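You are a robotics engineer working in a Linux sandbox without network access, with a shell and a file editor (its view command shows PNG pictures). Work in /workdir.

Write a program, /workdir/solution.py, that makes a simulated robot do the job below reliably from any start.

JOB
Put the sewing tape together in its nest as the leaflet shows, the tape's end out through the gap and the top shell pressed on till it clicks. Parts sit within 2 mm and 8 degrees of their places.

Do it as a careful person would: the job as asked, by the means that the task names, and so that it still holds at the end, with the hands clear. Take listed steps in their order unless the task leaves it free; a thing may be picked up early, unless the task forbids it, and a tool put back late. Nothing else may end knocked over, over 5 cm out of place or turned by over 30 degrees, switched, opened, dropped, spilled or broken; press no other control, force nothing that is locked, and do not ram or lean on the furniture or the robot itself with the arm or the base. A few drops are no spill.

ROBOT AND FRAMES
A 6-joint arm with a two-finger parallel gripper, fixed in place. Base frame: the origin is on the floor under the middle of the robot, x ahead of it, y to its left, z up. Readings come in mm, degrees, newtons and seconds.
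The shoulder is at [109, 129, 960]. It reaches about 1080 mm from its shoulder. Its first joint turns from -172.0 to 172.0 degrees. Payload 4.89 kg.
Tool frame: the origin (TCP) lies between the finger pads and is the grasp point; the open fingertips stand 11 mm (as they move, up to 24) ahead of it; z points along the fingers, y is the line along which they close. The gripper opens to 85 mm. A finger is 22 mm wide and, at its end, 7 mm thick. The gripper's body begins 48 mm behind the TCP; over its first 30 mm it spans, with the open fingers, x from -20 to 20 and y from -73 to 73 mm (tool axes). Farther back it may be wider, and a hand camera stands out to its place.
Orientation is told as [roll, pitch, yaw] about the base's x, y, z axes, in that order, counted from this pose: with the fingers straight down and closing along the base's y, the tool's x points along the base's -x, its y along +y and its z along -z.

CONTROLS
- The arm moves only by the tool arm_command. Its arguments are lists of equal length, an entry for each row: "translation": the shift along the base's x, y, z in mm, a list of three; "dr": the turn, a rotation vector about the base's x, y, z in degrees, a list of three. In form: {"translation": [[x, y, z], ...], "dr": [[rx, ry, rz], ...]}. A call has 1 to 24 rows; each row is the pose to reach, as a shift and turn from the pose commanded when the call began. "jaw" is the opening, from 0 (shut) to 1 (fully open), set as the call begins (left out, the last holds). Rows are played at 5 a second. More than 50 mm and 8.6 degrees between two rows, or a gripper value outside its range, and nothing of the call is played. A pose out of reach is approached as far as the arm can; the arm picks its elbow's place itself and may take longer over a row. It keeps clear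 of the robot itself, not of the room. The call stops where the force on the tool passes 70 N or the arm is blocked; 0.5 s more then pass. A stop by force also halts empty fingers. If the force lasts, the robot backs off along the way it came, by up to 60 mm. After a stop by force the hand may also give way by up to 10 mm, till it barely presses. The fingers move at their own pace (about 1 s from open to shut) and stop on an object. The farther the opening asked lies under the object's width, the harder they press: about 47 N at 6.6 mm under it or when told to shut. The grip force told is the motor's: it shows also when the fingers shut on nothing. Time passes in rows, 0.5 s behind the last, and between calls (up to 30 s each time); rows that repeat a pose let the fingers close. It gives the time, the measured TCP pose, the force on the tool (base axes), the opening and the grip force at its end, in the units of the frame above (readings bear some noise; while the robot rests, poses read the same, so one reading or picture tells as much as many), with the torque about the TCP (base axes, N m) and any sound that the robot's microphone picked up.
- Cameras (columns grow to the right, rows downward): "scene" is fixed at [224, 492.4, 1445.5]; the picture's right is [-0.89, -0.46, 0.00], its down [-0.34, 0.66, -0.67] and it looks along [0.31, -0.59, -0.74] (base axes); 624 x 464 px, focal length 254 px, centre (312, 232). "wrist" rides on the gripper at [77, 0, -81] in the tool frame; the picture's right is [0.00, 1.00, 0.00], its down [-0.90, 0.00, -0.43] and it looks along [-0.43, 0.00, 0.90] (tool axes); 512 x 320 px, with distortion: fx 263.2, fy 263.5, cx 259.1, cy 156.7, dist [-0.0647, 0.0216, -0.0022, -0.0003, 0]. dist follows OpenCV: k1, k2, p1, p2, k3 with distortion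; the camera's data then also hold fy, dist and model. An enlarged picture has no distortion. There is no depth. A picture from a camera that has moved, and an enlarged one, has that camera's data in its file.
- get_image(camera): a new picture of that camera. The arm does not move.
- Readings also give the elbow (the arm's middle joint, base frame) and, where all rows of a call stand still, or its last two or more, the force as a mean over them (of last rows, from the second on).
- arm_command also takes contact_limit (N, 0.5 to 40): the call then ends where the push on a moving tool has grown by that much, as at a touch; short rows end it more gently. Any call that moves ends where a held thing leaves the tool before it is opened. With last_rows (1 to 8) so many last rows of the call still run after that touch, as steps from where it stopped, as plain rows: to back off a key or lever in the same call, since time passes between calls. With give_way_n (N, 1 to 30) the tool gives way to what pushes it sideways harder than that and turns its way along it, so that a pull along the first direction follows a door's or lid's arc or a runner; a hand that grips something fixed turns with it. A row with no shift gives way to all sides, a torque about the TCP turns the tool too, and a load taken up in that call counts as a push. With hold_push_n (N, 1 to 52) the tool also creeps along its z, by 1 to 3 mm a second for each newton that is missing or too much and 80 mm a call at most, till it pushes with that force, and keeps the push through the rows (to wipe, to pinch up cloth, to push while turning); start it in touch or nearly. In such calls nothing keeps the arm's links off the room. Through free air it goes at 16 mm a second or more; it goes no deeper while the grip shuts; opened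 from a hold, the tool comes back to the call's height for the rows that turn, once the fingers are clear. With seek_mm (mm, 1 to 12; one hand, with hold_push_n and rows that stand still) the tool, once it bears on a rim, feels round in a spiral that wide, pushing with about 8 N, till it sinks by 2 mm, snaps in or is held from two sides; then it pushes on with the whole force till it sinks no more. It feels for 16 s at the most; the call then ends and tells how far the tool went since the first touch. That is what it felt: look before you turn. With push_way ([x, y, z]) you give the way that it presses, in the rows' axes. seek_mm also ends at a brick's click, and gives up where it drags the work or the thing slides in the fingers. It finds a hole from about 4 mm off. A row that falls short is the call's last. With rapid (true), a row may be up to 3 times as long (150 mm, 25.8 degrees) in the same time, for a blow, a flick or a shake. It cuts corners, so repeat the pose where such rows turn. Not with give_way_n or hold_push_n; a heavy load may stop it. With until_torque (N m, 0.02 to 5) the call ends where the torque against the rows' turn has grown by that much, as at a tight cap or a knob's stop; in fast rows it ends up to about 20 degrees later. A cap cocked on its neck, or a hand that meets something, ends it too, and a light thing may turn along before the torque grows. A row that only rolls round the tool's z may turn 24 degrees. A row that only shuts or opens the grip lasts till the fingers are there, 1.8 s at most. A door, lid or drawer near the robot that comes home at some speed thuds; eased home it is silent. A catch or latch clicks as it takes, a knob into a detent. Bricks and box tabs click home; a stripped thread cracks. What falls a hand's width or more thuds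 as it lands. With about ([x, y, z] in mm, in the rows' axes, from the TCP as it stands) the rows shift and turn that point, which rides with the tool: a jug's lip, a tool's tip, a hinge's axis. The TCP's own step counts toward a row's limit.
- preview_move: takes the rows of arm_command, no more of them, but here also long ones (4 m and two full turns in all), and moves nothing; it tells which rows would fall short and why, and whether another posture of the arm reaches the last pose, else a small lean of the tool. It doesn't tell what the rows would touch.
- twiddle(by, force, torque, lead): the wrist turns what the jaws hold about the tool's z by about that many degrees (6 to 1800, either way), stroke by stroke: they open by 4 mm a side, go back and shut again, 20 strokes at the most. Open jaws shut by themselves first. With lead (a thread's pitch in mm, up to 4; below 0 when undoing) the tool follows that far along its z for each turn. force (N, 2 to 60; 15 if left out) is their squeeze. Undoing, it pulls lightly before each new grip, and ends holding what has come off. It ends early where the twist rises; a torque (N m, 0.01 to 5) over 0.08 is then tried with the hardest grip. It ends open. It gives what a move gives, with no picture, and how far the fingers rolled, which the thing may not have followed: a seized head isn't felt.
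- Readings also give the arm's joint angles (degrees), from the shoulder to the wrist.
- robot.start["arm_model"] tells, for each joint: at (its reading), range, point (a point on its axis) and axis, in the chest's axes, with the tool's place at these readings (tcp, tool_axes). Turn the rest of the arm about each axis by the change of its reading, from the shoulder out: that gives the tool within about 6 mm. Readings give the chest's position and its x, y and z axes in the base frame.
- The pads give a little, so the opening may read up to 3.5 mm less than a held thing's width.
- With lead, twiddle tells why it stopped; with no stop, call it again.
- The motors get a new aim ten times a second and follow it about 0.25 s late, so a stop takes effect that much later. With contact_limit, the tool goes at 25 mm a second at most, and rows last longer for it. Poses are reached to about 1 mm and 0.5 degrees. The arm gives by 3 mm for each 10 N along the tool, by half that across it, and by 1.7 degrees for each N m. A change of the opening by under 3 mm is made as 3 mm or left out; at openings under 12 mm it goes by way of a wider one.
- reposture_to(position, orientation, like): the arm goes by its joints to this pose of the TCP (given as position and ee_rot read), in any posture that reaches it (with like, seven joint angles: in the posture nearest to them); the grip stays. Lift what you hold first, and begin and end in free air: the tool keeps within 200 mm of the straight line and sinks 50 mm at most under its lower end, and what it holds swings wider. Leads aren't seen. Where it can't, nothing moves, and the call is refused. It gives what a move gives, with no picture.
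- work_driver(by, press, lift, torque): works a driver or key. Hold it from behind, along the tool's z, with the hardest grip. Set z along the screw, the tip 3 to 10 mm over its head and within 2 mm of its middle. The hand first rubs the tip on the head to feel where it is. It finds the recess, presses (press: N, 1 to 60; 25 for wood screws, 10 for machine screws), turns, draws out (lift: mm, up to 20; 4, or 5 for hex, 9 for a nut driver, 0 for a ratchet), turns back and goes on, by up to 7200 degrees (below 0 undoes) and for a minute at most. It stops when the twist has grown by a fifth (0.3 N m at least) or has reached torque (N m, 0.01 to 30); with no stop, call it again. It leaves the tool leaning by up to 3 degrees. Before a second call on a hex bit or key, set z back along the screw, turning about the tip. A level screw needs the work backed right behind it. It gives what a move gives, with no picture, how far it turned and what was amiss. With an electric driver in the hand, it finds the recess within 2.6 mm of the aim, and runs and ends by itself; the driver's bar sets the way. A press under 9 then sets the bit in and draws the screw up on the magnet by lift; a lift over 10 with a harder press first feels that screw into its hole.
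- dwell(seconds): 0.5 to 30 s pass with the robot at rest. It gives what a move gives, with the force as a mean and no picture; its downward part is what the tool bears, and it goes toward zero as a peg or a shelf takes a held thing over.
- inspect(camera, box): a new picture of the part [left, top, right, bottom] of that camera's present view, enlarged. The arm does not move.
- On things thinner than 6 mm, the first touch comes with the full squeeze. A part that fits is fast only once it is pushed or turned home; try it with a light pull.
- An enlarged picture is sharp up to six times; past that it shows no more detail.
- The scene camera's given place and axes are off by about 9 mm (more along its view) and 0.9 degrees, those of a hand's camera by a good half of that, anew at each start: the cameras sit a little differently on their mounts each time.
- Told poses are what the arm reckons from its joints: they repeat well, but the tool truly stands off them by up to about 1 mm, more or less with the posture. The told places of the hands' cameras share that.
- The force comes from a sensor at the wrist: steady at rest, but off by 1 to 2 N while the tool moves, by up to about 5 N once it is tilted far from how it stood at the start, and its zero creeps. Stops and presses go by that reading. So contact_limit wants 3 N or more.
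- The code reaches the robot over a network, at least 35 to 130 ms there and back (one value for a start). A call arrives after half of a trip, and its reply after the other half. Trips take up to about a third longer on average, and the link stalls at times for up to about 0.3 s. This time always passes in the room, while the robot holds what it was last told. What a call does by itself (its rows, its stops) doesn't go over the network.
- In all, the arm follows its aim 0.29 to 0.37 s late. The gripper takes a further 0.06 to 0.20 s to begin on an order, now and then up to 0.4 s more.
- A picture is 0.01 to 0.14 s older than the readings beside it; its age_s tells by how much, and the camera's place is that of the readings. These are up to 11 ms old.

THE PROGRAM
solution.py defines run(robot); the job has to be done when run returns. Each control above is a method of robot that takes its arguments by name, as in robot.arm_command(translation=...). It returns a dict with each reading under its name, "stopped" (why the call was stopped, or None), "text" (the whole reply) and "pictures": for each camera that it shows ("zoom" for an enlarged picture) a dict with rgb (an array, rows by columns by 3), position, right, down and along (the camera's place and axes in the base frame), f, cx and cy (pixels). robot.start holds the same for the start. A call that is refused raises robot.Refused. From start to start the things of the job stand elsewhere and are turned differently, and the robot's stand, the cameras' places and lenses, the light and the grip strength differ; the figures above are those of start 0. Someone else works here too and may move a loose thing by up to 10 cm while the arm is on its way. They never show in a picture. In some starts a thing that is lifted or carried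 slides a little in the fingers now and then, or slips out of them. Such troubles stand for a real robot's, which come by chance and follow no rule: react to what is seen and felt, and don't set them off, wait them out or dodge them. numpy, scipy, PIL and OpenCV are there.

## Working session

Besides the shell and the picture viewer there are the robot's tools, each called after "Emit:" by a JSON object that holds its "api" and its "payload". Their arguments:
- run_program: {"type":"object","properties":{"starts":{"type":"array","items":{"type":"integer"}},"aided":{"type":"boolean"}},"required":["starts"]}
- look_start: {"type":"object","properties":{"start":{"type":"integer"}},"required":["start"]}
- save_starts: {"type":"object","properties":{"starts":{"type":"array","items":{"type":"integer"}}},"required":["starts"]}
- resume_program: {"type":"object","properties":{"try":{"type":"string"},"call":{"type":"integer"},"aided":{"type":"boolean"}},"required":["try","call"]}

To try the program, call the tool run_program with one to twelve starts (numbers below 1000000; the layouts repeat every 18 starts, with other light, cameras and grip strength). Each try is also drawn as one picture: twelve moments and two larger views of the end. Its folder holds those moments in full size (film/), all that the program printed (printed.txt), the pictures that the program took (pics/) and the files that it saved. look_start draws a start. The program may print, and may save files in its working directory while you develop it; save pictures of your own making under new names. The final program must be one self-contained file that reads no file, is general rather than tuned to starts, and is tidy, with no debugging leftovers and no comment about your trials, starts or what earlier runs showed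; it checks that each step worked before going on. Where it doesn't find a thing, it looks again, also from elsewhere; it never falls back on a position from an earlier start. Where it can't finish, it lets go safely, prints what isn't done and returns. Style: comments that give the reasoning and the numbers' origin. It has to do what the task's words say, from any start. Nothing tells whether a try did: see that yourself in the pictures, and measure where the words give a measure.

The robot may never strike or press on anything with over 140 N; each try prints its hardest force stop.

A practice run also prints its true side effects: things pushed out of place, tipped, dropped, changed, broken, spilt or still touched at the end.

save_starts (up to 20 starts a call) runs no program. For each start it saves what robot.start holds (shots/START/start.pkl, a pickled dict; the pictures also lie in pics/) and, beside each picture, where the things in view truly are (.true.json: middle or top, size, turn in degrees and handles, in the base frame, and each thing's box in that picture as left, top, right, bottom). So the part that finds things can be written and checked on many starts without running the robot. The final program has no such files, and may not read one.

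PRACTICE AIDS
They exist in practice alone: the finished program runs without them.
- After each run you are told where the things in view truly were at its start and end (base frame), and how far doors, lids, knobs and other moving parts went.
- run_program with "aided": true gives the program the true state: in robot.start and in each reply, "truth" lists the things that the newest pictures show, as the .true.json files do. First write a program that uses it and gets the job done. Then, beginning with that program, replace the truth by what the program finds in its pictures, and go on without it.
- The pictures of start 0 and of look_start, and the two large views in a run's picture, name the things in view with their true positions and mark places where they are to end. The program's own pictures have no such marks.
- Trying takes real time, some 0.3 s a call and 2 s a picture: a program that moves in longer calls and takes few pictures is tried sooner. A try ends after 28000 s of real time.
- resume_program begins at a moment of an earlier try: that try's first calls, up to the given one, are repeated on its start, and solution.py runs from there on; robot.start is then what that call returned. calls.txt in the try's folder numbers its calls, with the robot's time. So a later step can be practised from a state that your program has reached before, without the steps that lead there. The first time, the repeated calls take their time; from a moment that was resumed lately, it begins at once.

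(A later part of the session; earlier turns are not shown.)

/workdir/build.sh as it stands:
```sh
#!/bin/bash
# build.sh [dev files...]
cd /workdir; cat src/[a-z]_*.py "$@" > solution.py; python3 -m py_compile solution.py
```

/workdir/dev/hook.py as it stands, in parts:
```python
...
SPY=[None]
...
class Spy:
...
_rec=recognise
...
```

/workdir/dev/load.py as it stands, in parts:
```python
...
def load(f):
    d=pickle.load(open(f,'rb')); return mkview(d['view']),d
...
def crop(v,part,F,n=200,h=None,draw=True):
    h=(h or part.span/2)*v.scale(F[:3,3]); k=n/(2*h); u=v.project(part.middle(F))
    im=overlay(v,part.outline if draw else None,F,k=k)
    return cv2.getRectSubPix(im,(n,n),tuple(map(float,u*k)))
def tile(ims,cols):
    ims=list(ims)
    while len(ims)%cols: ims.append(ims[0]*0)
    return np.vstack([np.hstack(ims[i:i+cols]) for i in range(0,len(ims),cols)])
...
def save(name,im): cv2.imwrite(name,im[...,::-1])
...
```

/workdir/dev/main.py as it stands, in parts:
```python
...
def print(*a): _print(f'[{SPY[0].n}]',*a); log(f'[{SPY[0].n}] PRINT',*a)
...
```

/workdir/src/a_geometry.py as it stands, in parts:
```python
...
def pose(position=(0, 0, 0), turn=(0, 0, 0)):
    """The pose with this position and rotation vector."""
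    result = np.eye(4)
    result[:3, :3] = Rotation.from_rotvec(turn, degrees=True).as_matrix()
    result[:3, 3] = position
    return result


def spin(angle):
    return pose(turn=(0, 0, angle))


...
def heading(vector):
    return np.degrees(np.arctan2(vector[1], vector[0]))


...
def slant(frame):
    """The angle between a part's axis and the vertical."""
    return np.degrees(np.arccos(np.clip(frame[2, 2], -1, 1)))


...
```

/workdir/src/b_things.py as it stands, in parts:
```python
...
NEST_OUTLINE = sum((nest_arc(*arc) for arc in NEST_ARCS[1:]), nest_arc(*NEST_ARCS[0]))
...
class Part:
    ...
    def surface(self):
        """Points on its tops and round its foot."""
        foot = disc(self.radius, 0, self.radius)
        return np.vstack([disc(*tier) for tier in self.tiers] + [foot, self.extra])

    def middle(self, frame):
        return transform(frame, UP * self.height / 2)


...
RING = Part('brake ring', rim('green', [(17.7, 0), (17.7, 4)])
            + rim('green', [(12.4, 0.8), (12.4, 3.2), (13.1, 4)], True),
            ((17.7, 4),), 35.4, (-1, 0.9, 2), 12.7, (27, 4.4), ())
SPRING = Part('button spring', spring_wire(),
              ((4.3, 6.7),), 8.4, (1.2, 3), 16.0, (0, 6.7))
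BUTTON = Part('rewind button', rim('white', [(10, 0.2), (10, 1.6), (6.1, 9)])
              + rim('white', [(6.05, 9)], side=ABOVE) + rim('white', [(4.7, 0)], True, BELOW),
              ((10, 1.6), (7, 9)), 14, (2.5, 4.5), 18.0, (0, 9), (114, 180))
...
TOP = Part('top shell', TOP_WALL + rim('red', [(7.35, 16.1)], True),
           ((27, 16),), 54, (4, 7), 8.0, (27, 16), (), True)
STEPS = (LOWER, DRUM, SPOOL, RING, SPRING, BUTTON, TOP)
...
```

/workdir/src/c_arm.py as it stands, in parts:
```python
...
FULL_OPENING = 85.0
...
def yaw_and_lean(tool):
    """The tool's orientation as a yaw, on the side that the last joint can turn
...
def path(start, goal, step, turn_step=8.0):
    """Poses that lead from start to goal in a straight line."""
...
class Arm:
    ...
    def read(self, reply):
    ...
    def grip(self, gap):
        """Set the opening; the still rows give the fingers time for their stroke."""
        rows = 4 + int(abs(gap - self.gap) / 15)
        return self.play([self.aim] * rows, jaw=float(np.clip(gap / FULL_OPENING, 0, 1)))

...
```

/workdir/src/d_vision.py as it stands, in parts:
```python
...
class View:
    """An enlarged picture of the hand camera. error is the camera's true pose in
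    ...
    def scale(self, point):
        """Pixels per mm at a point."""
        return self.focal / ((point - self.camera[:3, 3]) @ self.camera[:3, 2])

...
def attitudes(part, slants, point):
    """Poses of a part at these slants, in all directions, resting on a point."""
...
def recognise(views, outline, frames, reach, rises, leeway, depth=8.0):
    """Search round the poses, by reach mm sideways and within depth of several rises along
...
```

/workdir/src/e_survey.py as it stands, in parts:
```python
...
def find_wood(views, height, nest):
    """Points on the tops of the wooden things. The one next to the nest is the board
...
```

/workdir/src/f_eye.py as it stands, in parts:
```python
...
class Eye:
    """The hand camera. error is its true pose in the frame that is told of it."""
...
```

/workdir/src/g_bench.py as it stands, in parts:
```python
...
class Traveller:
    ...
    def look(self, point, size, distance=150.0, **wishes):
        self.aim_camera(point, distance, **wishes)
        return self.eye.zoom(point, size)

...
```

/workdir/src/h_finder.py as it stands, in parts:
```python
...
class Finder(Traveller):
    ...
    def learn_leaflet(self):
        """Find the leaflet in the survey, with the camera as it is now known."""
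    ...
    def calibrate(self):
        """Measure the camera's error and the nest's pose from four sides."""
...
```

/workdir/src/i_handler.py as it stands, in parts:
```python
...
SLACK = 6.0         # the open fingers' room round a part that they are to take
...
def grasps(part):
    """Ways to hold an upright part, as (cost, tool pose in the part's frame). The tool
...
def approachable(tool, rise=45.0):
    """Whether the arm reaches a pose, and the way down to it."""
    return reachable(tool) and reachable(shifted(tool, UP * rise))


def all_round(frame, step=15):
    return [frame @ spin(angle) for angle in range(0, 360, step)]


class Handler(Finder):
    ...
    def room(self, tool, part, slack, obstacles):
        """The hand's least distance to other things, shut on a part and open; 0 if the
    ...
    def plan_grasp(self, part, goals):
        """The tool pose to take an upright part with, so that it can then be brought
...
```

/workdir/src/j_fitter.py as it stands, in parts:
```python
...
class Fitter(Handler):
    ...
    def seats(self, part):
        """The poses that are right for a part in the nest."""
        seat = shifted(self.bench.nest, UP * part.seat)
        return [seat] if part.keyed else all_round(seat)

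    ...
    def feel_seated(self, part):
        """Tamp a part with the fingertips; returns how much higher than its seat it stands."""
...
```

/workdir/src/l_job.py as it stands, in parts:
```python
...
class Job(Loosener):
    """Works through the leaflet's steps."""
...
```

```bash
cd /workdir && cat src/d_vision.py; cat dev/load.py
```

```text
# ---------------------------------------------------------------- pictures

def smooth(image, sigma):
    return cv2.GaussianBlur(image, (0, 0), max(sigma, 0.3))


def sample(image, pixels):
    """The picture's values at an array of pixels; outside it they are NaN."""
    rows = pixels.reshape(len(pixels), -1, 2).astype(np.float32)
    values = cv2.remap(image, rows, None, cv2.INTER_LINEAR, borderValue=(np.nan,) * 3)
    return values.reshape(pixels.shape[:-1] + image.shape[2:])


def channel(rgb, colour):
    """One channel of a picture in which things of that colour are high. Ratios
    are used, so neither exposure nor shadows matter much."""
    red, green, blue = np.moveaxis(rgb + 12, -1, 0)
    if colour == 'red':
        return 3 * (red - (green + blue) / 2) / (red + green + blue)
    if colour == 'green':
        return 4 * (green - (red + blue) / 2) / (red + green + blue)
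    return -np.log(red) if colour == 'dark' else np.log(red + green)


def linear_channel(rgb, colour):
    """The same in linear light, where the lens's blur does not shift an edge."""
    red, green, blue = np.moveaxis(smooth((rgb / 255) ** 2.2, 0.9), -1, 0)
    return {'red': red - (green + blue) / 2, 'green': green - (red + blue) / 2,
            'dark': -red}.get(colour, red + green)


def camera_frame(picture):
    frame = pose(picture['position'])
    u, _, v = np.linalg.svd(np.array([picture[k] for k in ('right', 'down', 'along')], float).T)
    frame[:3, :3] = u @ v
    return frame


class View:
    """An enlarged picture of the hand camera. error is the camera's true pose in
    its told frame. The mask is NaN where something stands in front."""

    def __init__(self, picture, error):
        self.rgb = picture['rgb'].astype(np.float32)
        self.focal = picture['f']
        self.centre = np.array([picture['cx'], picture['cy']]) - 0.5
        self.told = camera_frame(picture)
        self.camera = self.told @ error
        self.mask = np.zeros(self.rgb.shape[:2], np.float32)

    def copy(self):
        other = copy.copy(self)
        other.mask = self.mask.copy()
        return other

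    def project(self, points, camera=None):
        lens = np.array([[self.focal, 0, self.centre[0]], [0, self.focal, self.centre[1]], [0, 0, 1]])
        matrix = lens @ inverse(self.camera if camera is None else camera)[:3]
        flat = np.asarray(points, float).reshape(1, -1, 3)
        pixels = cv2.perspectiveTransform(flat, matrix) if flat.size else np.zeros(0)
        return pixels.reshape(np.shape(points)[:-1] + (2,))

    def scale(self, point):
        """Pixels per mm at a point."""
        return self.focal / ((point - self.camera[:3, 3]) @ self.camera[:3, 2])

    def sight(self, point):
        """The direction in which the camera sees a point."""
        ray = point - self.camera[:3, 3]
        return ray / np.linalg.norm(ray)

    def hide(self, points):
        """Leave out what lies behind the convex hull of these points."""
        ahead = points[transform(inverse(self.camera), points)[:, 2] > 20]
        if len(ahead):
            cv2.fillConvexPoly(self.mask, cv2.convexHull(self.project(ahead).astype(np.int32)), np.nan)

    def channel(self, colour, blur=0.9):
        return channel(smooth(self.rgb, max(blur, 0.9)), colour) + self.mask

    def shows(self, points):
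        return ~np.isnan(sample(self.mask, self.project(points)))

    def colours(self, points):
        return sample(self.rgb + self.mask[..., None], self.project(points))


# ---------------------------------------------------------------- outline fitting

def visible_edge(view, outline, frame):
    """The outline's points that form the edge in this view (in the thing's
    frame), and the edge's normals in the picture."""
    sight = view.sight(frame[:3, 3]) @ frame[:3, :3]
    grazed = (np.abs(outline.normals @ sight) < 0.044) & (abs(sight[2]) < 0.5)
    shown = np.choose(outline.sides, [True, sight[2] < 0, sight[2] > 0, grazed])
    candidates, out = outline.points[shown], outline.normals[shown]
    pixels, foot = view.project(transform(frame, candidates)), candidates[:, 0]
    tangents = np.where(outline.sides[shown, None] == BESIDE, UP, np.cross(UP, out))
    along = view.project(transform(frame, foot + 0.1 * tangents)) - pixels[:, 0]
    outward = view.project(transform(frame, foot + 0.1 * out)) - pixels[:, 0]
    normals = along[:, ::-1] * (1, -1)
    normals *= np.sign((normals * outward).sum(1))[:, None]
    normals /= np.linalg.norm(normals, axis=1)[:, None] + 1e-12
    return candidates[np.arange(len(foot)), (pixels * normals[:, None]).sum(2).argmax(1)], normals


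def contrast(image, colour, pixels, across):
    """How strongly an edge shows at these pixels. Bare wire shows as a bright
    ridge, and white things can be shaded darker than the ground."""
    inner, outer = sample(image, pixels - across), sample(image, pixels + across)
    if colour == 'wire':
        return np.maximum(sample(image, pixels) - np.maximum(inner, outer), 0)
    return np.maximum(inner - outer, 0.6 * (outer - inner)) if colour == 'white' else inner - outer


def scorer(view, outline, point, blur):
    """A function that tells how well, from 0 to 1, an outline near a point fits the
    picture at each of many shifts of a pose. blur (mm) matches the shifts' spacing."""
    scale = view.scale(point)
    image = view.channel(outline.colour, 0.4 * blur * scale)

    def scores(frame, shifts):
        points, normals = visible_edge(view, outline, frame)
        pixels = view.project(transform(frame, points) + shifts[:, None]).astype(np.float32)
        across = (normals * max(blur * scale, 1.5)).astype(np.float32)
        steps = contrast(image, outline.colour, pixels, across)
        seen = np.maximum(np.isfinite(steps).sum(1), 0.6 * len(points))
        return np.tanh(np.nan_to_num(steps) / 0.2).sum(1) / seen
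    return scores


def search(views, outline, frames, shifts, blur):
    """The best of several poses at the best of many shifts, and its score."""
    scorers = [scorer(view, outline, frames[0][:3, 3], blur) for view in views]
    table = np.array([np.mean([scores(frame, shifts) for scores in scorers], 0) for frame in frames])
    row, column = np.unravel_index(table.argmax(), table.shape)
    return shifted(frames[row], shifts[column]), float(table.max())


def find_edges(view, outline, frame, reach):
    """Look across the outline, up to reach mm each way, for the sharpest edge.
    Returns the outline's points, the edge's pixels and normals, and how many
    points were in sight."""
    points, normals = visible_edge(view, outline, frame)
    pixels, scale = view.project(transform(frame, points)), view.scale(frame[:3, 3])
    wire = outline.colour == 'wire'
    # The spring's coils lie under a millimetre apart in a picture.
    width = max((min(reach, 0.35) if wire else reach) * scale, 2.0)
    offsets = np.arange(-width, width + 0.01, 0.25)
    lines = pixels[:, None] + offsets[:, None] * normals[:, None]
    across = normals[:, None] * (0.4 * scale if wire else 1.0)
    strength = steps = contrast(view.channel(outline.colour), outline.colour, lines, across)
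    if reach < 1 and not wire:
        steps = contrast(linear_channel(view.rgb, outline.colour), outline.colour, lines, across)
    seen = np.isfinite(strength).all(1)
    best = np.nan_to_num(steps).argmax(1)
    good = seen & (best > 0) & (best < len(offsets) - 1) & (strength[np.arange(len(best)), best] > 0.025)
    return points[good], (pixels + offsets[best, None] * normals)[good], normals[good], seen.sum()


def misfit(view, edges, frame, camera=None):
    """How far (mm) the found edges lie outside the outline at this pose."""
    points, pixels, normals, _ = edges
    offsets = pixels - view.project(transform(frame, points), camera)
    return (offsets * normals).sum(1) / view.scale(frame[:3, 3])


def fit(views, outline, frame, leeway, axes=np.eye(3)):
    """Refine a pose so that the outline lies on the edges of all views.

    leeway tells how far (mm, degrees) the pose may plausibly move along and
    about the axes. Blur makes things look a little fatter or thinner, so an even
    margin is fitted too. Returns the pose and the share of the outline that
    matches in the worst view."""
    leeway = np.r_[leeway, 0.08]

    def moved(x):
        change = x * leeway
        return shifted(turned_about(frame, frame[:3, 3], axes @ change[3:6]), axes @ change[:3])

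    def errors(x):
        return [misfit(view, e, moved(x)) - x[6] * leeway[6] for view, e in zip(views, edges)]

    def cost(x):
        scaled = np.concatenate(errors(x)) / 0.1
        return np.r_[np.sign(scaled) * np.sqrt(np.log1p(scaled ** 2)), 1.5 * x]

    x = np.zeros(7)
    for reach in (1.2, 0.7, 0.45):
        edges = [find_edges(view, outline, moved(x), reach) for view in views]
        x = least_squares(cost, x, method='lm').x
    # A quarter of the spring's wire is always behind other coils or lost in glare.
    near, most = (0.13, 0.75) if outline.colour == 'wire' else (0.22, 1.0)
    shares = [np.sum(np.abs(error) < near) / max(e[3], 24) for error, e in zip(errors(x), edges)]
    return moved(x), float(min(min(shares) / most, 1.0))


# ---------------------------------------------------------------- recognising a part

# Matches of an outline: bare ground gives under 0.2, a part in plain view over 0.7,
# and one that is half hidden, deep in shadow or in another attitude about 0.5.
TRACE, FAINT, FAIR, SURE = 0.28, 0.38, 0.55, 0.68


def match_in(view, outline, frame):
    """How much of an outline shows in one view. Views from different places disagree
    by the arm's own error, so the pose may give a little."""
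    return fit([view], outline, frame, (1, 1, 1, 1, 1, 0))[1]


def turns_of(outline, frame):
    """The turns about its axis to try for a thing: only the spring's coils need several."""
    return [frame @ spin(angle) for angle in (range(0, 360, 60) if outline.colour == 'wire' else (0,))]


def attitudes(part, slants, point):
    """Poses of a part at these slants, in all directions, resting on a point."""
    frames = []
    for angle in slants:
        for yaw in range(0, 360, 15 if angle % 180 else 360):
            frame = spin(yaw) @ pitch(angle)
            foot = np.r_[part.middle(frame)[:2], transform(frame, part.surface())[:, 2].min()]
            frames.append(shifted(frame, point - foot))
    return frames


def recognise(views, outline, frames, reach, rises, leeway, depth=8.0):
    """Search round the poses, by reach mm sideways and within depth of several rises along
    the line of sight, then fit with this leeway in degrees. Returns the pose and the match
    from 0 to 1: the share of the outline that is there, less if its edges are faint."""
    step = float(np.clip(np.abs(outline.points[..., :2]).max() / 14, 0.35, 1.5))
    ray = views[0].sight(frames[0][:3, 3])
    ray = ray / ray[2]
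    shifts = np.vstack([level_shifts(reach, step) + ray * rise for rise in rises])
    frame, _ = search(views[:1], outline.thinned(3), frames, shifts, step)
    rises = np.arange(-depth, depth + 0.1, 0.8)
    shifts = np.vstack([level_shifts(step, step / 2) + ray * rise for rise in rises])
    frame, _ = search(views, outline, turns_of(outline, frame), shifts, max(step / 2, 0.35))
    frame, share = fit(views, outline, frame, (2, 2, depth / 2, *leeway))
    if len(views) > 1:
        share = min(match_in(view, outline, frame) for view in views)
    _, score = search(views, outline, [frame], np.zeros((1, 3)), 0.35)
    return frame, share * min(score / 0.25, 1.0)


def key_angle(view, part, frame):
    """The turn of a keyed part about its axis, from the mark that it carries: the
    lower shell's eyelet, the spool's yellow tape, the top shell's white print.
    Returns the turned pose, or None if the mark does not show."""
    radii, height, half_width, offset = {LOWER: ((28.5, 34), 5.8, 7, 180),
                                         SPOOL: ((24, 30), 9.3, 2, 0),
                                         TOP: ((12.5, 23), 15.8, 44, 180)}[part]
    angles = np.arange(0, 360, 0.5)
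    points = transform(frame, direction(angles)[:, None] * np.arange(*radii, 0.25)[:, None] + UP * height)
    red, green, blue = np.moveaxis(view.rgb + 12, -1, 0)
    if part is LOWER:
        image = view.channel('red') > 0.3
    elif part is SPOOL:
        image = np.minimum(red, green) > 1.25 * blue
    else:
        # Bright strokes, under 2.5 mm wide, on a red ground.
        wider = np.ones((int(2.5 * view.scale(frame[:3, 3])) | 1,) * 2)
        image = ((cv2.morphologyEx(smooth(np.log(green), 0.7), cv2.MORPH_TOPHAT, wider) > 0.3)
                 & (cv2.morphologyEx(channel(view.rgb, 'red'), cv2.MORPH_CLOSE, wider) > 0.2))
    marks = np.nan_to_num(sample(image + view.mask, view.project(points))).mean(1)
    offsets = wrap(angles[None] - angles[:, None])
    middle = ((np.abs(offsets) <= half_width) @ marks).argmax()
    inside = np.abs(offsets[middle]) <= half_width + 5
    total = np.cumsum(marks[inside][np.argsort(offsets[middle][inside])])
    if total[-1] < 0.25 * half_width:
        return None
    # Midway between the mark's two ends, so that uneven letters do not matter.
    ends = np.interp(np.array([0.04, 0.96]) * total[-1], total, np.sort(offsets[middle][inside]))
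    return frame @ spin(angles[middle] + ends.mean() + 0.25 + offset)


def coil_end(views, frame):
    """The drum's pose, turned over if need be. Its outline is the same both ways up, but
    only its top shows the coil, at least 1.8 times as bright as the rim."""
    def facing(view):
        return -view.sight(frame[:3, 3]) @ frame[:3, 2]

    view = max(views, key=lambda each: abs(facing(each)))
    rays, face = direction(np.arange(0, 360, 10.0))[:, None], UP * DRUM.height * (facing(view) > 0)
    coil, edge = (sample(view.channel('bright'), view.project(transform(frame, rays * radii[:, None] + face)))
                  for radii in (np.arange(5.2, 7.8, 0.1), np.arange(8.7, 9.3, 0.1)))
    shows = np.mean(coil.max(1) - edge.min(1) > np.log(1.35)) > 0.4
    return frame if shows == (facing(view) > 0) else frame @ pose(UP * DRUM.height) @ pitch(180)
import pickle,glob,sys,numpy as np,cv2
src=''.join(open(f).read() for f in sorted(glob.glob('/workdir/src/[a-z]_*.py')))
exec(compile(src,'src','exec'),globals())
np.set_printoptions(precision=2,suppress=True,linewidth=200)
PARTS={p.name:p for p in STEPS}
def mkview(d,margin=0.7):
    v=View.__new__(View); v.__dict__.update(d); v.rgb=v.rgb.astype('f4')
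    if 'mask' not in d:
        v.mask=np.zeros(v.rgb.shape[:2],'f4')
        for c in list(transform(v.tool,box_corners(hand_boxes(v.gap)[:6]+np.array([[-margin],[margin]]))))+d.get('hidden',[]): v.hide(c)
    v.mask=v.mask.astype('f4')
    return v
def load(f):
    d=pickle.load(open(f,'rb')); return mkview(d['view']),d
def overlay(v,outline,frame,img=None,k=2,gain=1.0):
    im=(v.rgb*gain if img is None else np.repeat(((img-np.nanpercentile(img,1))/(np.nanpercentile(img,99)-np.nanpercentile(img,1))*255)[...,None],3,2)).clip(0,255).astype('u1')
    im=cv2.resize(im,None,fx=k,fy=k,interpolation=cv2.INTER_CUBIC)
    if outline is not None:
        pts,_=visible_edge(v,outline,frame); P=transform(frame,pts)
        for u in v.project(P[v.shows(P)]): cv2.circle(im,tuple(np.round(u*k+(k-1)/2).astype(int)),1,(255,255,0),-1)
    return im
def crop(v,part,F,n=200,h=None,draw=True):
    h=(h or part.span/2)*v.scale(F[:3,3]); k=n/(2*h); u=v.project(part.middle(F))
    im=overlay(v,part.outline if draw else None,F,k=k)
    return cv2.getRectSubPix(im,(n,n),tuple(map(float,u*k)))
def tile(ims,cols):
    ims=list(ims)
    while len(ims)%cols: ims.append(ims[0]*0)
    return np.vstack([np.hstack(ims[i:i+cols]) for i in range(0,len(ims),cols)])
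def label(im,t): im=np.ascontiguousarray(im); cv2.putText(im,t,(2,12),0,.4,(0,255,255),1); return im
def save(name,im): cv2.imwrite(name,im[...,::-1])
def survey(s):
    d=pickle.load(open(glob.glob(f'/workdir/runs/03[12]_start{s}/sv.pkl')[0],'rb')); return [mkview(x,7) for x in d['views']],d['T']
import json
TN={'lower shell':'lower tape shell','spring drum':'spring drum','spool':'tape spool','brake ring':'brake ring','button spring':'button spring','rewind button':'rewind button','top shell':'top tape shell'}
def truth(s):
    s%=18; T={}
    for f in glob.glob(f'/workdir/runs/00[56]_start{s}/truth.pkl'):
        d=pickle.load(open(f,'rb'))
        for k in d:
            t=d[k] if isinstance(d,dict) else k; T.setdefault(t['name'],t)
    for f in glob.glob(f'/workdir/shots/{s}/pics/*.true.json'):
        for t in json.load(open(f))['things']: T[t['name']]=t
    T.update(survey(s+18)[1]); return T
def survey2(f):
    d=pickle.load(open(f,'rb')); vs=[mkview(x) for x in d['views']]
    for v in vs: v.hide(d['leaflet'])
    return vs,d
```

```bash
cd /workdir && sed -n 1,12p runs/062_start96/calls.txt | cut -c1-260; ls runs/062_start96/pics | head -8; cat runs/062_start96/pics/003_zoom.json 2>/dev/null | head -30; cat src/c_arm.py; cat dev/t_second.py
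```

```text
1 5.7 s arm_command
2 6.9 s arm_command
3 8.0 s dwell
4 8.1 s inspect
5 9.1 s dwell
6 9.2 s inspect
7 10.3 s dwell
8 10.4 s inspect
9 12.6 s arm_command
10 13.8 s dwell
11 13.8 s inspect
12 14.9 s dwell
000_scene.json
000_scene.png
000_wrist.json
000_wrist.png
005_zoom.json
005_zoom.png
007_zoom.json
007_zoom.png


# ---------------------------------------------------------------- the arm

FINGERS_DOWN = np.diag([-1.0, 1.0, -1.0, 1.0])
FULL_OPENING = 85.0
REACH = 810.0   # from the shoulder to the wrist; the stretched arm spans 817
TOUCH = 3.5     # N: just above the force reading's error in motion


def tool_pose(yaw, lean=0.0, position=(0, 0, 0)):
    """The tool turned by yaw and leaning about its closing line; a positive
    lean raises the camera."""
    return pose(position) @ spin(yaw) @ pitch(lean) @ FINGERS_DOWN


def fingertip(gap):
    """How far the fingertips stand ahead of the TCP: they swing on links of 57 mm.
    The numbers fit the heights at which they touch a flat top."""
    return 10.8 + 57.15 * (np.sqrt(1 - (gap / 114.3 - 0.095) ** 2) - 0.7615)


def hand_boxes(gap):
    """The hand as boxes (low and high corners) in the tool frame, from side views."""
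    tip, half = fingertip(gap), gap / 2
    finger = [((-11, half, tip - 38), (11, half + 7.3, tip)),           # pad
              ((-8, half, tip - 40), (8, half + 13.5, tip - 6)),        # its backing
              ((-15, half, tip - 60), (15, half + 33, tip - 30))]       # links
    other = [((lo[0], -hi[1], lo[2]), (hi[0], -lo[1], hi[2])) for lo, hi in finger]
    rest = [((-20, -75, -100), (20, 75, -45)),                          # palm
            ((-40, -40, -200), (40, 40, -92)),                          # body
            ((-60, -60, -300), (60, 60, -190)),                         # wrist
            ((35, -18, -122), (100, 18, -76)),                          # camera
            ((-56, -18, -122), (-30, 18, -76))]                         # box opposite it
    return np.array(finger + other + rest, float)


def box_corners(boxes):
    picks = np.array([(i, j, k) for i in (0, 1) for j in (0, 1) for k in (0, 1)])
    return boxes[:, picks, np.arange(3)]


def posture(tool):
    """The first joint, the last joint and the wrist's place (out and up from the
    shoulder) at a tool pose. The lengths are those of the robot's arm model."""
    wrist = tool[:3, 3] - 242 * tool[:3, 2] - (60, 0, 960)
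    first = heading(wrist) - np.degrees(np.arcsin(134 / max(np.hypot(*wrist[:2]), 134)))
    link = np.cross(tool[:3, 2], direction(first + 90))
    link /= np.linalg.norm(link)
    wrist = wrist - 100 * link
    last = heading((-link @ tool[:3, 0], link @ tool[:3, 1]))
    return first, last, (wrist @ direction(first), wrist[2])


def stretch(tool):
    return np.hypot(*posture(tool)[2])


def reachable(tool):
    """The last joint ends at 175 degrees. The wrist has to stay well above the
    fingers, or it would meet the bench."""
    _, last, (out, up) = posture(tool)
    return np.hypot(out, up) < REACH and abs(last) < 166 and 960 + up > tool[2, 3] + 80


def yaw_and_lean(tool):
    """The tool's orientation as a yaw, on the side that the last joint can turn
    through, followed by a rotation vector that is level."""
    x, y, z, w = Rotation.from_matrix((tool @ FINGERS_DOWN)[:3, :3]).as_quat()
    first, last, _ = posture(tool)
    yaw = first - last + wrap(2 * np.degrees(np.arctan2(z, w)) - first + last)
    return np.r_[yaw, rotation_vector(spin(-yaw) @ tool @ FINGERS_DOWN)]


def path(start, goal, step, turn_step=8.0):
    """Poses that lead from start to goal in a straight line."""
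    a, b = yaw_and_lean(start), yaw_and_lean(goal)
    shift = goal[:3, 3] - start[:3, 3]
    count = int(max(np.linalg.norm(shift) / step, np.linalg.norm(b - a) / turn_step)) + 1
    poses = []
    for share in np.arange(1, count + 1) / count:
        angles = a + (b - a) * share
        poses.append(pose(start[:3, 3] + shift * share) @ spin(angles[0])
                     @ pose(turn=angles[1:]) @ FINGERS_DOWN)
    return poses


def route(start, goal, step):
    """Like path, but where the straight way leaves the arm's reach, the hand does its
    turning nearer to the robot: within 740 mm it reaches at any lean that is used."""
    poses = path(start, goal, step)
    if max(map(stretch, poses)) < max(stretch(start), stretch(goal), REACH) + 2:
        return poses
    near = np.minimum(min(start[:3, 3], goal[:3, 3], key=lambda point: point[0]), (740, np.inf, np.inf))
    before, after = (shifted(tool, near - tool[:3, 3]) for tool in (start, goal))
    return path(start, before, step) + path(before, after, step) + path(after, goal, step)


def blend(a, b, share):
    """The pose that lies this share of the way from a to b."""
    result = pose(turn=share * rotation_vector(b @ inverse(a))) @ a
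    result[:3, 3] = a[:3, 3] + share * (b[:3, 3] - a[:3, 3])
    return result


class Arm:
    """Moves the tool to poses in the base frame and keeps the last readings.
    tool is the measured pose, aim the commanded one that the rows count from."""

    def __init__(self, robot):
        self.robot = robot
        self.read(robot.start)
        self.aim = self.tool

    def read(self, reply):
        self.tool = pose(reply['position'])
        self.tool[:3, :3] = Rotation.from_euler('xyz', reply['ee_rot'], degrees=True).as_matrix()
        self.tool = self.tool @ FINGERS_DOWN
        self.force = np.array(reply['ft_force'], float)
        self.gap, self.squeeze = reply['finger_gap'], reply['finger_force']
        self.heard = str(reply.get('heard') or '')
        return reply['stopped'] or ('the pose is out of reach' if 'out of reach' in reply['text'] else None)

    def play(self, poses, **options):
        """Run through the poses; returns why the arm stopped early, or None."""
        for first in range(0, len(poses), 24):
            rows, start = poses[first:first + 24], self.aim
            stopped = self.read(self.robot.arm_command(
                translation=[(row[:3, 3] - start[:3, 3]).tolist() for row in rows],
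                dr=[rotation_vector(row @ inverse(start)).tolist() for row in rows], **options))
            self.aim = rows[-1]
            if stopped:
                self.aim = self.tool
                if 'as far along' in stopped:
                    # A touch leaves the aim on the line of the rows.
                    line = rows[-1][:3, 3] - start[:3, 3]
                    self.aim = blend(start, rows[-1], (self.tool - start)[:3, 3] @ line / (line @ line))
                return stopped
        if np.linalg.norm(self.force) < 2:
            # Joint friction scatters the reading by 0.5 mm, so it corrects the aim only in part.
            self.aim = blend(self.aim, self.tool, 0.25)
        return None

    def move(self, goal, step=30.0, **options):
        return self.play(path(self.aim, goal, step) + [goal], **options)

    def shift(self, shift, step=30.0, **options):
        return self.move(shifted(self.aim, shift), step, **options)

    def nudge(self, shift):
        """A small step; the still rows behind it give a mean of the force."""
        return self.play([shifted(self.aim, shift)] * 4)

    def feel(self, shift, limit=TOUCH, step=1.0):
        """Go along a line to its end, or until the force has grown by limit."""
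        return self.play(path(self.aim, shifted(self.aim, shift), step), contact_limit=limit)

    def grip(self, gap):
        """Set the opening; the still rows give the fingers time for their stroke."""
        rows = 4 + int(abs(gap - self.gap) / 15)
        return self.play([self.aim] * rows, jaw=float(np.clip(gap / FULL_OPENING, 0, 1)))

    def rest(self, seconds=0.5):
        return self.read(self.robot.dwell(seconds=seconds))


SURE = 1.01
_ins = Job.insert
def insert(self, part):
    if part is SPOOL:
        self.hold = self.hold @ spin(4.7 * (1 if self.bench.nest[0, 3] > 750 else -1))
    return _ins(self, part)
Job.insert = insert
_ts = Job.turn_spool
def turn_spool(self, frame):
    print('turn spool', turn_between(self.bench.nest, frame)); _ts(self, frame)
Job.turn_spool = turn_spool
FAIR = 0.39
```

```bash
cd /workdir && cat runs/062_start96/pics/005_zoom.json; echo; cat > /tmp/w/off.py <<'E'
exec(open('/workdir/dev/load.py').read())
import os
from PIL import Image
def pic(run,n):
    d=json.load(open(f'/workdir/runs/{run}/pics/{n:03d}_zoom.json')); d['rgb']=np.array(Image.open(f'/workdir/runs/{run}/pics/{n:03d}_zoom.png').convert('RGB')); return d
def nums(run): return sorted(int(os.path.basename(f).split('_')[0]) for f in glob.glob(f'/workdir/runs/{run}/pics/*_zoom.png'))
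def target(v,z):
    c=np.array(v.mask.shape[::-1])/2; r=v.camera[:3,:3]@np.r_[(c-v.centre)/v.focal,1]; return v.camera[:3,3]+r*(z-v.camera[2,3])/r[2]
def calib(run,xy):
    nest=pose((*xy,742))@spin(-90); views=[];frames=[]
    for n in nums(run)[:40]:
        v=View(pic(run,n),np.eye(4))
        if np.linalg.norm(target(v,742)[:2]-xy)<15 and v.camera[2,3]<742+300 and len(views)<4:
            f,m=recognise([v],NEST_OUTLINE,[nest],24,(-12,0,12),(1,1,5))
            if m>0.55: views.append(v);frames.append(f)
    e=Eye.__new__(Eye); nest,miss=e.calibrate(views,frames,742.0); print('calib',len(views),nest[:3,3],miss)
    return e.error,nest
def fs(F): return '%s yaw %.1f slant %.1f'%(F[:3,3],heading(F[:3,0]),slant(F))
E
cat > /tmp/w/o96.py <<'E'
exec(open('/tmp/w/off.py').read())
run='062_start96'; E,nest=calib(run,(760,270))
for n in nums(run)[-4:]:
    v=View(pic(run,n),E); p=target(v,742); print(n,p,v.camera[:3,3])
    point=np.r_[p[:2],730]
    f,m=recognise([v],RING.outline,attitudes(RING,(0,),point),18,(0,12,24),(0.3,0.3,0)); print('  ',fs(f),m)
E
python3 /tmp/w/o96.py
```

```text
{"position": [429.9, 200.0, 1120.0], "right": [-0.2523, -0.9677, -0.0], "down": [-0.939, 0.2448, 0.2413], "along": [-0.2336, 0.0609, -0.9704], "f": 615.6, "cx": 556.5, "cy": 312.7, "age_s": 0.029}
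calib 4 [759.97 269.86 742.  ] 0.06610965560186086
865 [942.22 319.69 742.  ] [941.99 319.49 894.08]
   [941.73 319.34 742.45] yaw -0.0 slant 0.1 0.8888888888888888
868 [941.95 319.87 742.  ] [941.99 319.39 894.08]
   [941.75 319.28 742.56] yaw -0.0 slant 0.1 0.9236111111111112
871 [942.   320.34 742.  ] [942.09 319.58 894.78]
   [941.81 319.44 742.41] yaw -0.0 slant 0.1 0.8958333333333334
874 [942.   320.34 742.  ] [942.09 319.58 894.78]
   [941.82 319.44 742.31] yaw -0.0 slant 0.1 0.9236111111111112
```

```bash
cd /workdir && cat > /tmp/w/o102.py <<'E'
exec(open('/tmp/w/off.py').read())
run='062_start102'; E,nest=calib(run,(810.5,170))
for n in nums(run):
    v=View(pic(run,n),E); p=target(v,762)
    if n>250 and np.linalg.norm(p[:2]-(810,170))<25: print(n,p,v.camera[:3,3],'size %.0f'%(v.mask.shape[0]/v.scale(p)))
E
python3 /tmp/w/o102.py
```

```text
calib 4 [810.3  170.01 742.  ] 0.04104592652375959
254 [808.7  168.14 762.  ] [796.56 151.98 895.26] size 71
262 [811.37 169.99 762.  ] [810.83 169.56 908.24] size 79
284 [812.97 172.86 762.  ] [825.63 186.44 873.52] size 69
312 [810.8  170.82 762.  ] [816.63 172.71 896.55] size 71
321 [809.5  170.13 762.  ] [809.49 169.43 914.87] size 66
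338 [806.9  169.75 762.  ] [807.44 170.41 999.29] size 119
```

```bash
cd /workdir && cat > /tmp/w/o102b.py <<'E'
exec(open('/tmp/w/off.py').read())
run='062_start102'; E,nest=calib(run,(810.5,170))
ims=[]
for n in (310,312,321):
    try: v=View(pic(run,n),E)
    except Exception as e: print(e); continue
    if n==321:
        part=BUTTON; point=np.r_[809.5,170,730]; guess=pose((810,170,760))
        r=[recognise([v],part.outline,attitudes(part,(0,),point),18,(0,12,24),(0.3,0.3,0)),recognise([v],part.outline,[guess],3,(0,),(0.3,0.3,0),0.8),recognise([v],part.outline,attitudes(part,(12,25)+part.tumbles,point),18,(0,16),(5,5,0))]
        ims.append(crop(v,part,guess,400,h=25,draw=False))
        for f,m in r: print(fs(f),m); ims.append(crop(v,part,f,400,h=25))
    else: ims.append(cv2.resize(v.rgb.astype('u1'),(400,400)))
save('/workdir/pics/v1.png',tile(ims,3))
print([n for n in nums(run) if 300<n<345])
E
python3 /tmp/w/o102b.py
```

```text
calib 4 [810.3  170.01 742.  ] 0.04104592652375959
[808.24 172.86 736.76] yaw 0.0 slant 0.2 0.3402777777777778
[809.16 170.71 760.93] yaw -0.0 slant 0.1 0.4236111111111111
[790.07 149.88 743.37] yaw -134.5 slant 105.8 0.4861111111111111
[310, 312, 321, 325, 328, 330, 332, 336, 338, 340, 343]
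```

View /workdir/pics/v1.png

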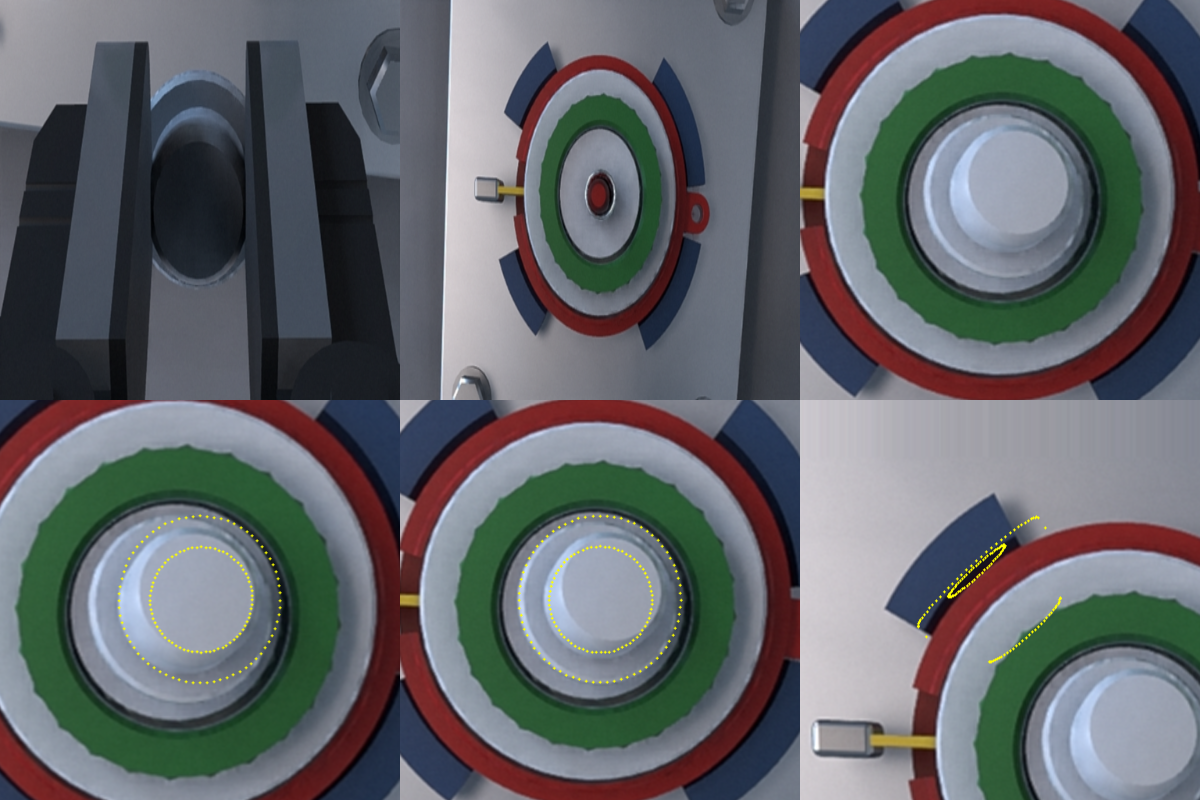

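```bash
cd /workdir && cat > dev/rejoin.py <<'E'


# ======== development: rejoin an unlogged try ========
import json, glob, os
from PIL import Image
def _pic(run,n):
    d=json.load(open(f'/workdir/runs/{run}/pics/{n:03d}_zoom.json')); d['rgb']=np.array(Image.open(f'/workdir/runs/{run}/pics/{n:03d}_zoom.png').convert('RGB')); return d
def _target(v,z):
    c=np.array(v.mask.shape[::-1])/2; r=v.camera[:3,:3]@np.r_[(c-v.centre)/v.focal,1]; return v.camera[:3,3]+r*(z-v.camera[2,3])/r[2]
def rebuild(job,run,xy,nseated,places):
    nest=pose((*xy,742))@spin(-90); views=[];frames=[]
    for n in sorted(int(os.path.basename(f).split('_')[0]) for f in glob.glob(f'/workdir/runs/{run}/pics/*_zoom.png'))[:40]:
        v=View(_pic(run,n),np.eye(4))
        if v.camera[2,3]>742+300 and not views: job.overview.append(v)
        elif np.linalg.norm(_target(v,742)[:2]-xy)<15 and len(views)<4:
            f,m=_rec([v],NEST_OUTLINE,[nest],24,(-12,0,12),(1,1,5))
            if m>0.55: views.append(v);frames.append(f)
    b=job.bench; b.nest,_=job.eye.calibrate(views,frames,742.0); b.height=730.0
    b.wood=find_wood(job.learn_leaflet(),b.height,b.nest)
    b.seated=list(STEPS[:nseated])
    for p in b.seated: b.places[p]=job.seats(p)[0]
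    for p,xyz in places.items(): b.places[p]=pose(xyz)
def rejoin(robot,*a):
    robot=Spy(robot); pic=robot.get_image(camera='wrist'); robot.start=dict(robot.dwell(seconds=0.5),pictures=pic['pictures'])
    job=Job(robot); rebuild(job,*a); return job
def true(name): t=SPY[0].T.get(name); return t and (t['centre'],t.get('foot_top_z'),t['yaw'],t['tilt'])
E
cat > /tmp/w/t102.py <<'E'
def run(robot):
    job=rejoin(robot,'062_start102',(810.5,170),5,{TOP:(716,76,730),BUTTON:(810,170,760)})
    seat=job.seats(BUTTON)[0]
    def see():
        v=job.look(BUTTON.middle(seat),64); SPY[0].get_image(camera='wrist'); print(true('rewind button'),true('button spring'))
        f,m=recognise([v],BUTTON.outline,attitudes(BUTTON,(6,12),seat[:3,3]),3,(0,),(5,5,0),0.8); print(fs(f),m)
        job.arm.grip(FULL_OPENING)
        w=job.look(BUTTON.middle(seat),64,ray=32,lean=0)
        f,m=recognise([v,w],BUTTON.outline,[f],2,(0,),(8,8,0)); print(fs(f),m)
    see()
    print(job.feel_seated(BUTTON))
    see()
    print(job.feel_seated(BUTTON))
    see()
E
./build.sh dev/hook.py dev/rejoin.py /tmp/w/t102.py; grep -n -E "^31[4-9] |^32[0-2] " runs/062_start102/calls.txt
cat > /tmp/w/o96b.py <<'E'
exec(open('/tmp/w/off.py').read()); _rec=recognise; exec(open('/workdir/dev/rejoin.py').read())
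class R: start=dict(position=[900,300,850],ee_rot=[0,0,150],ft_force=[0,0,0],finger_gap=40,finger_force=0,stopped=None,text='',pictures=dict(wrist=pic('062_start96',5)))
job=Job(R); rebuild(job,'062_start96',(760,270),3,{RING:(941.8,319.4,742.4),TOP:(762,182,730),SPRING:(675,255,730),BUTTON:(869,171,730)})
b=job.bench; print(np.unique(b.wood[:,2])); base=b.places[RING]
for cost,g in grasps(RING):
    print(cost, sum(approachable(t@g) for t in all_round(base,5)), max(job.room(t@g,RING,SLACK,b.surface(RING)) for t in all_round(base,5)))
t=job.plan_grasp(RING,job.seats(RING)); print(t if t is None else (t[:3,3],yaw_and_lean(t)))
E
python3 /tmp/w/o96b.py
```

```text
314:314 542.1 s inspect
315:315 545.0 s arm_command
316:316 546.1 s dwell
317:317 546.1 s inspect
318:318 549.2 s arm_command
319:319 550.3 s dwell
320:320 550.3 s inspect
321:321 553.9 s arm_command
322:322 555.0 s dwell
[742. 855.]
0.0 0 0.0
3.0 0 0.0
6.0 0 0.0
11.333333333333334 17 0.0
14.0 23 0.1322687981363515
16.666666666666664 25 0.2740485644339685
18.666666666666664 25 0.21205634238501148
20.666666666666664 25 0.14774078667304025
None
```

Emit:
{"api": "resume_program", "payload": {"try": "062_start102", "call": 318, "aided": true}}

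```text
start 102: the program ran to its end; ended at 602 s after 34 calls; force stops 0; side effects: none; picture: runs/063_start102/film.png
truly, at the start (base frame, mm): lower tape shell middle [940.0, 103.0, 740.0], turned 0.0 degrees; spring drum middle [647.0, 93.0, 734.0], turned 87.0 degrees; tape spool middle [616.0, 230.0, 737.0], turned -90.0 degrees; brake ring middle [1019.0, 248.0, 751.0], turned 8.0 degrees; rewind button middle [1014.0, 108.0, 735.0], turned -88.0 degrees; top tape shell middle [716.0, 76.0, 738.0], turned -159.0 degrees
truly, at the end (base frame, mm): lower tape shell middle [810.0, 173.0, 752.0], turned 0.0 degrees; tape spool middle [810.0, 162.0, 751.0], turned 3.0 degrees; brake ring middle [810.0, 170.0, 757.0], turned 9.0 degrees; rewind button middle [809.0, 171.0, 765.0], turned 48.0 degrees; top tape shell middle [716.0, 76.0, 738.0], turned -159.0 degrees; small parts board middle [998.0, 217.0, 741.0], turned 8.0 degrees; sewing tape leaflet middle [772.0, 456.0, 863.0], turned 3.0 degrees; press ram middle [1227.0, 227.0, 797.0], turned 0.0 degrees; tooling rack middle [1255.0, 164.0, 752.0], turned 0.0 degrees; return spring middle [1255.0, 104.0, 755.0], turned 0.0 degrees
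([809.0, 171.0, 765.0], [758.0, 773.0], 48.0, 17) None
[809.67 170.77 762.2 ] yaw 119.3 slant 9.7 0.6111111111111112
[810.11 170.44 760.78] yaw 119.0 slant 16.1 0.7777777777777778
2.128198878463195
([809.0, 171.0, 765.0], [758.0, 773.0], 48.0, 16) None
[809.75 170.85 763.05] yaw 119.5 slant 8.1 0.6041666666666666
[810.22 170.57 760.67] yaw 119.1 slant 15.1 0.8125
1.2281988784632176
([809.0, 171.0, 765.0], [758.0, 772.0], 48.0, 12) None
[810.09 170.79 761.33] yaw 164.6 slant 7.3 0.3680555555555556
[810.27 170.65 759.92] yaw 164.6 slant 9.0 0.5138888888888888
```

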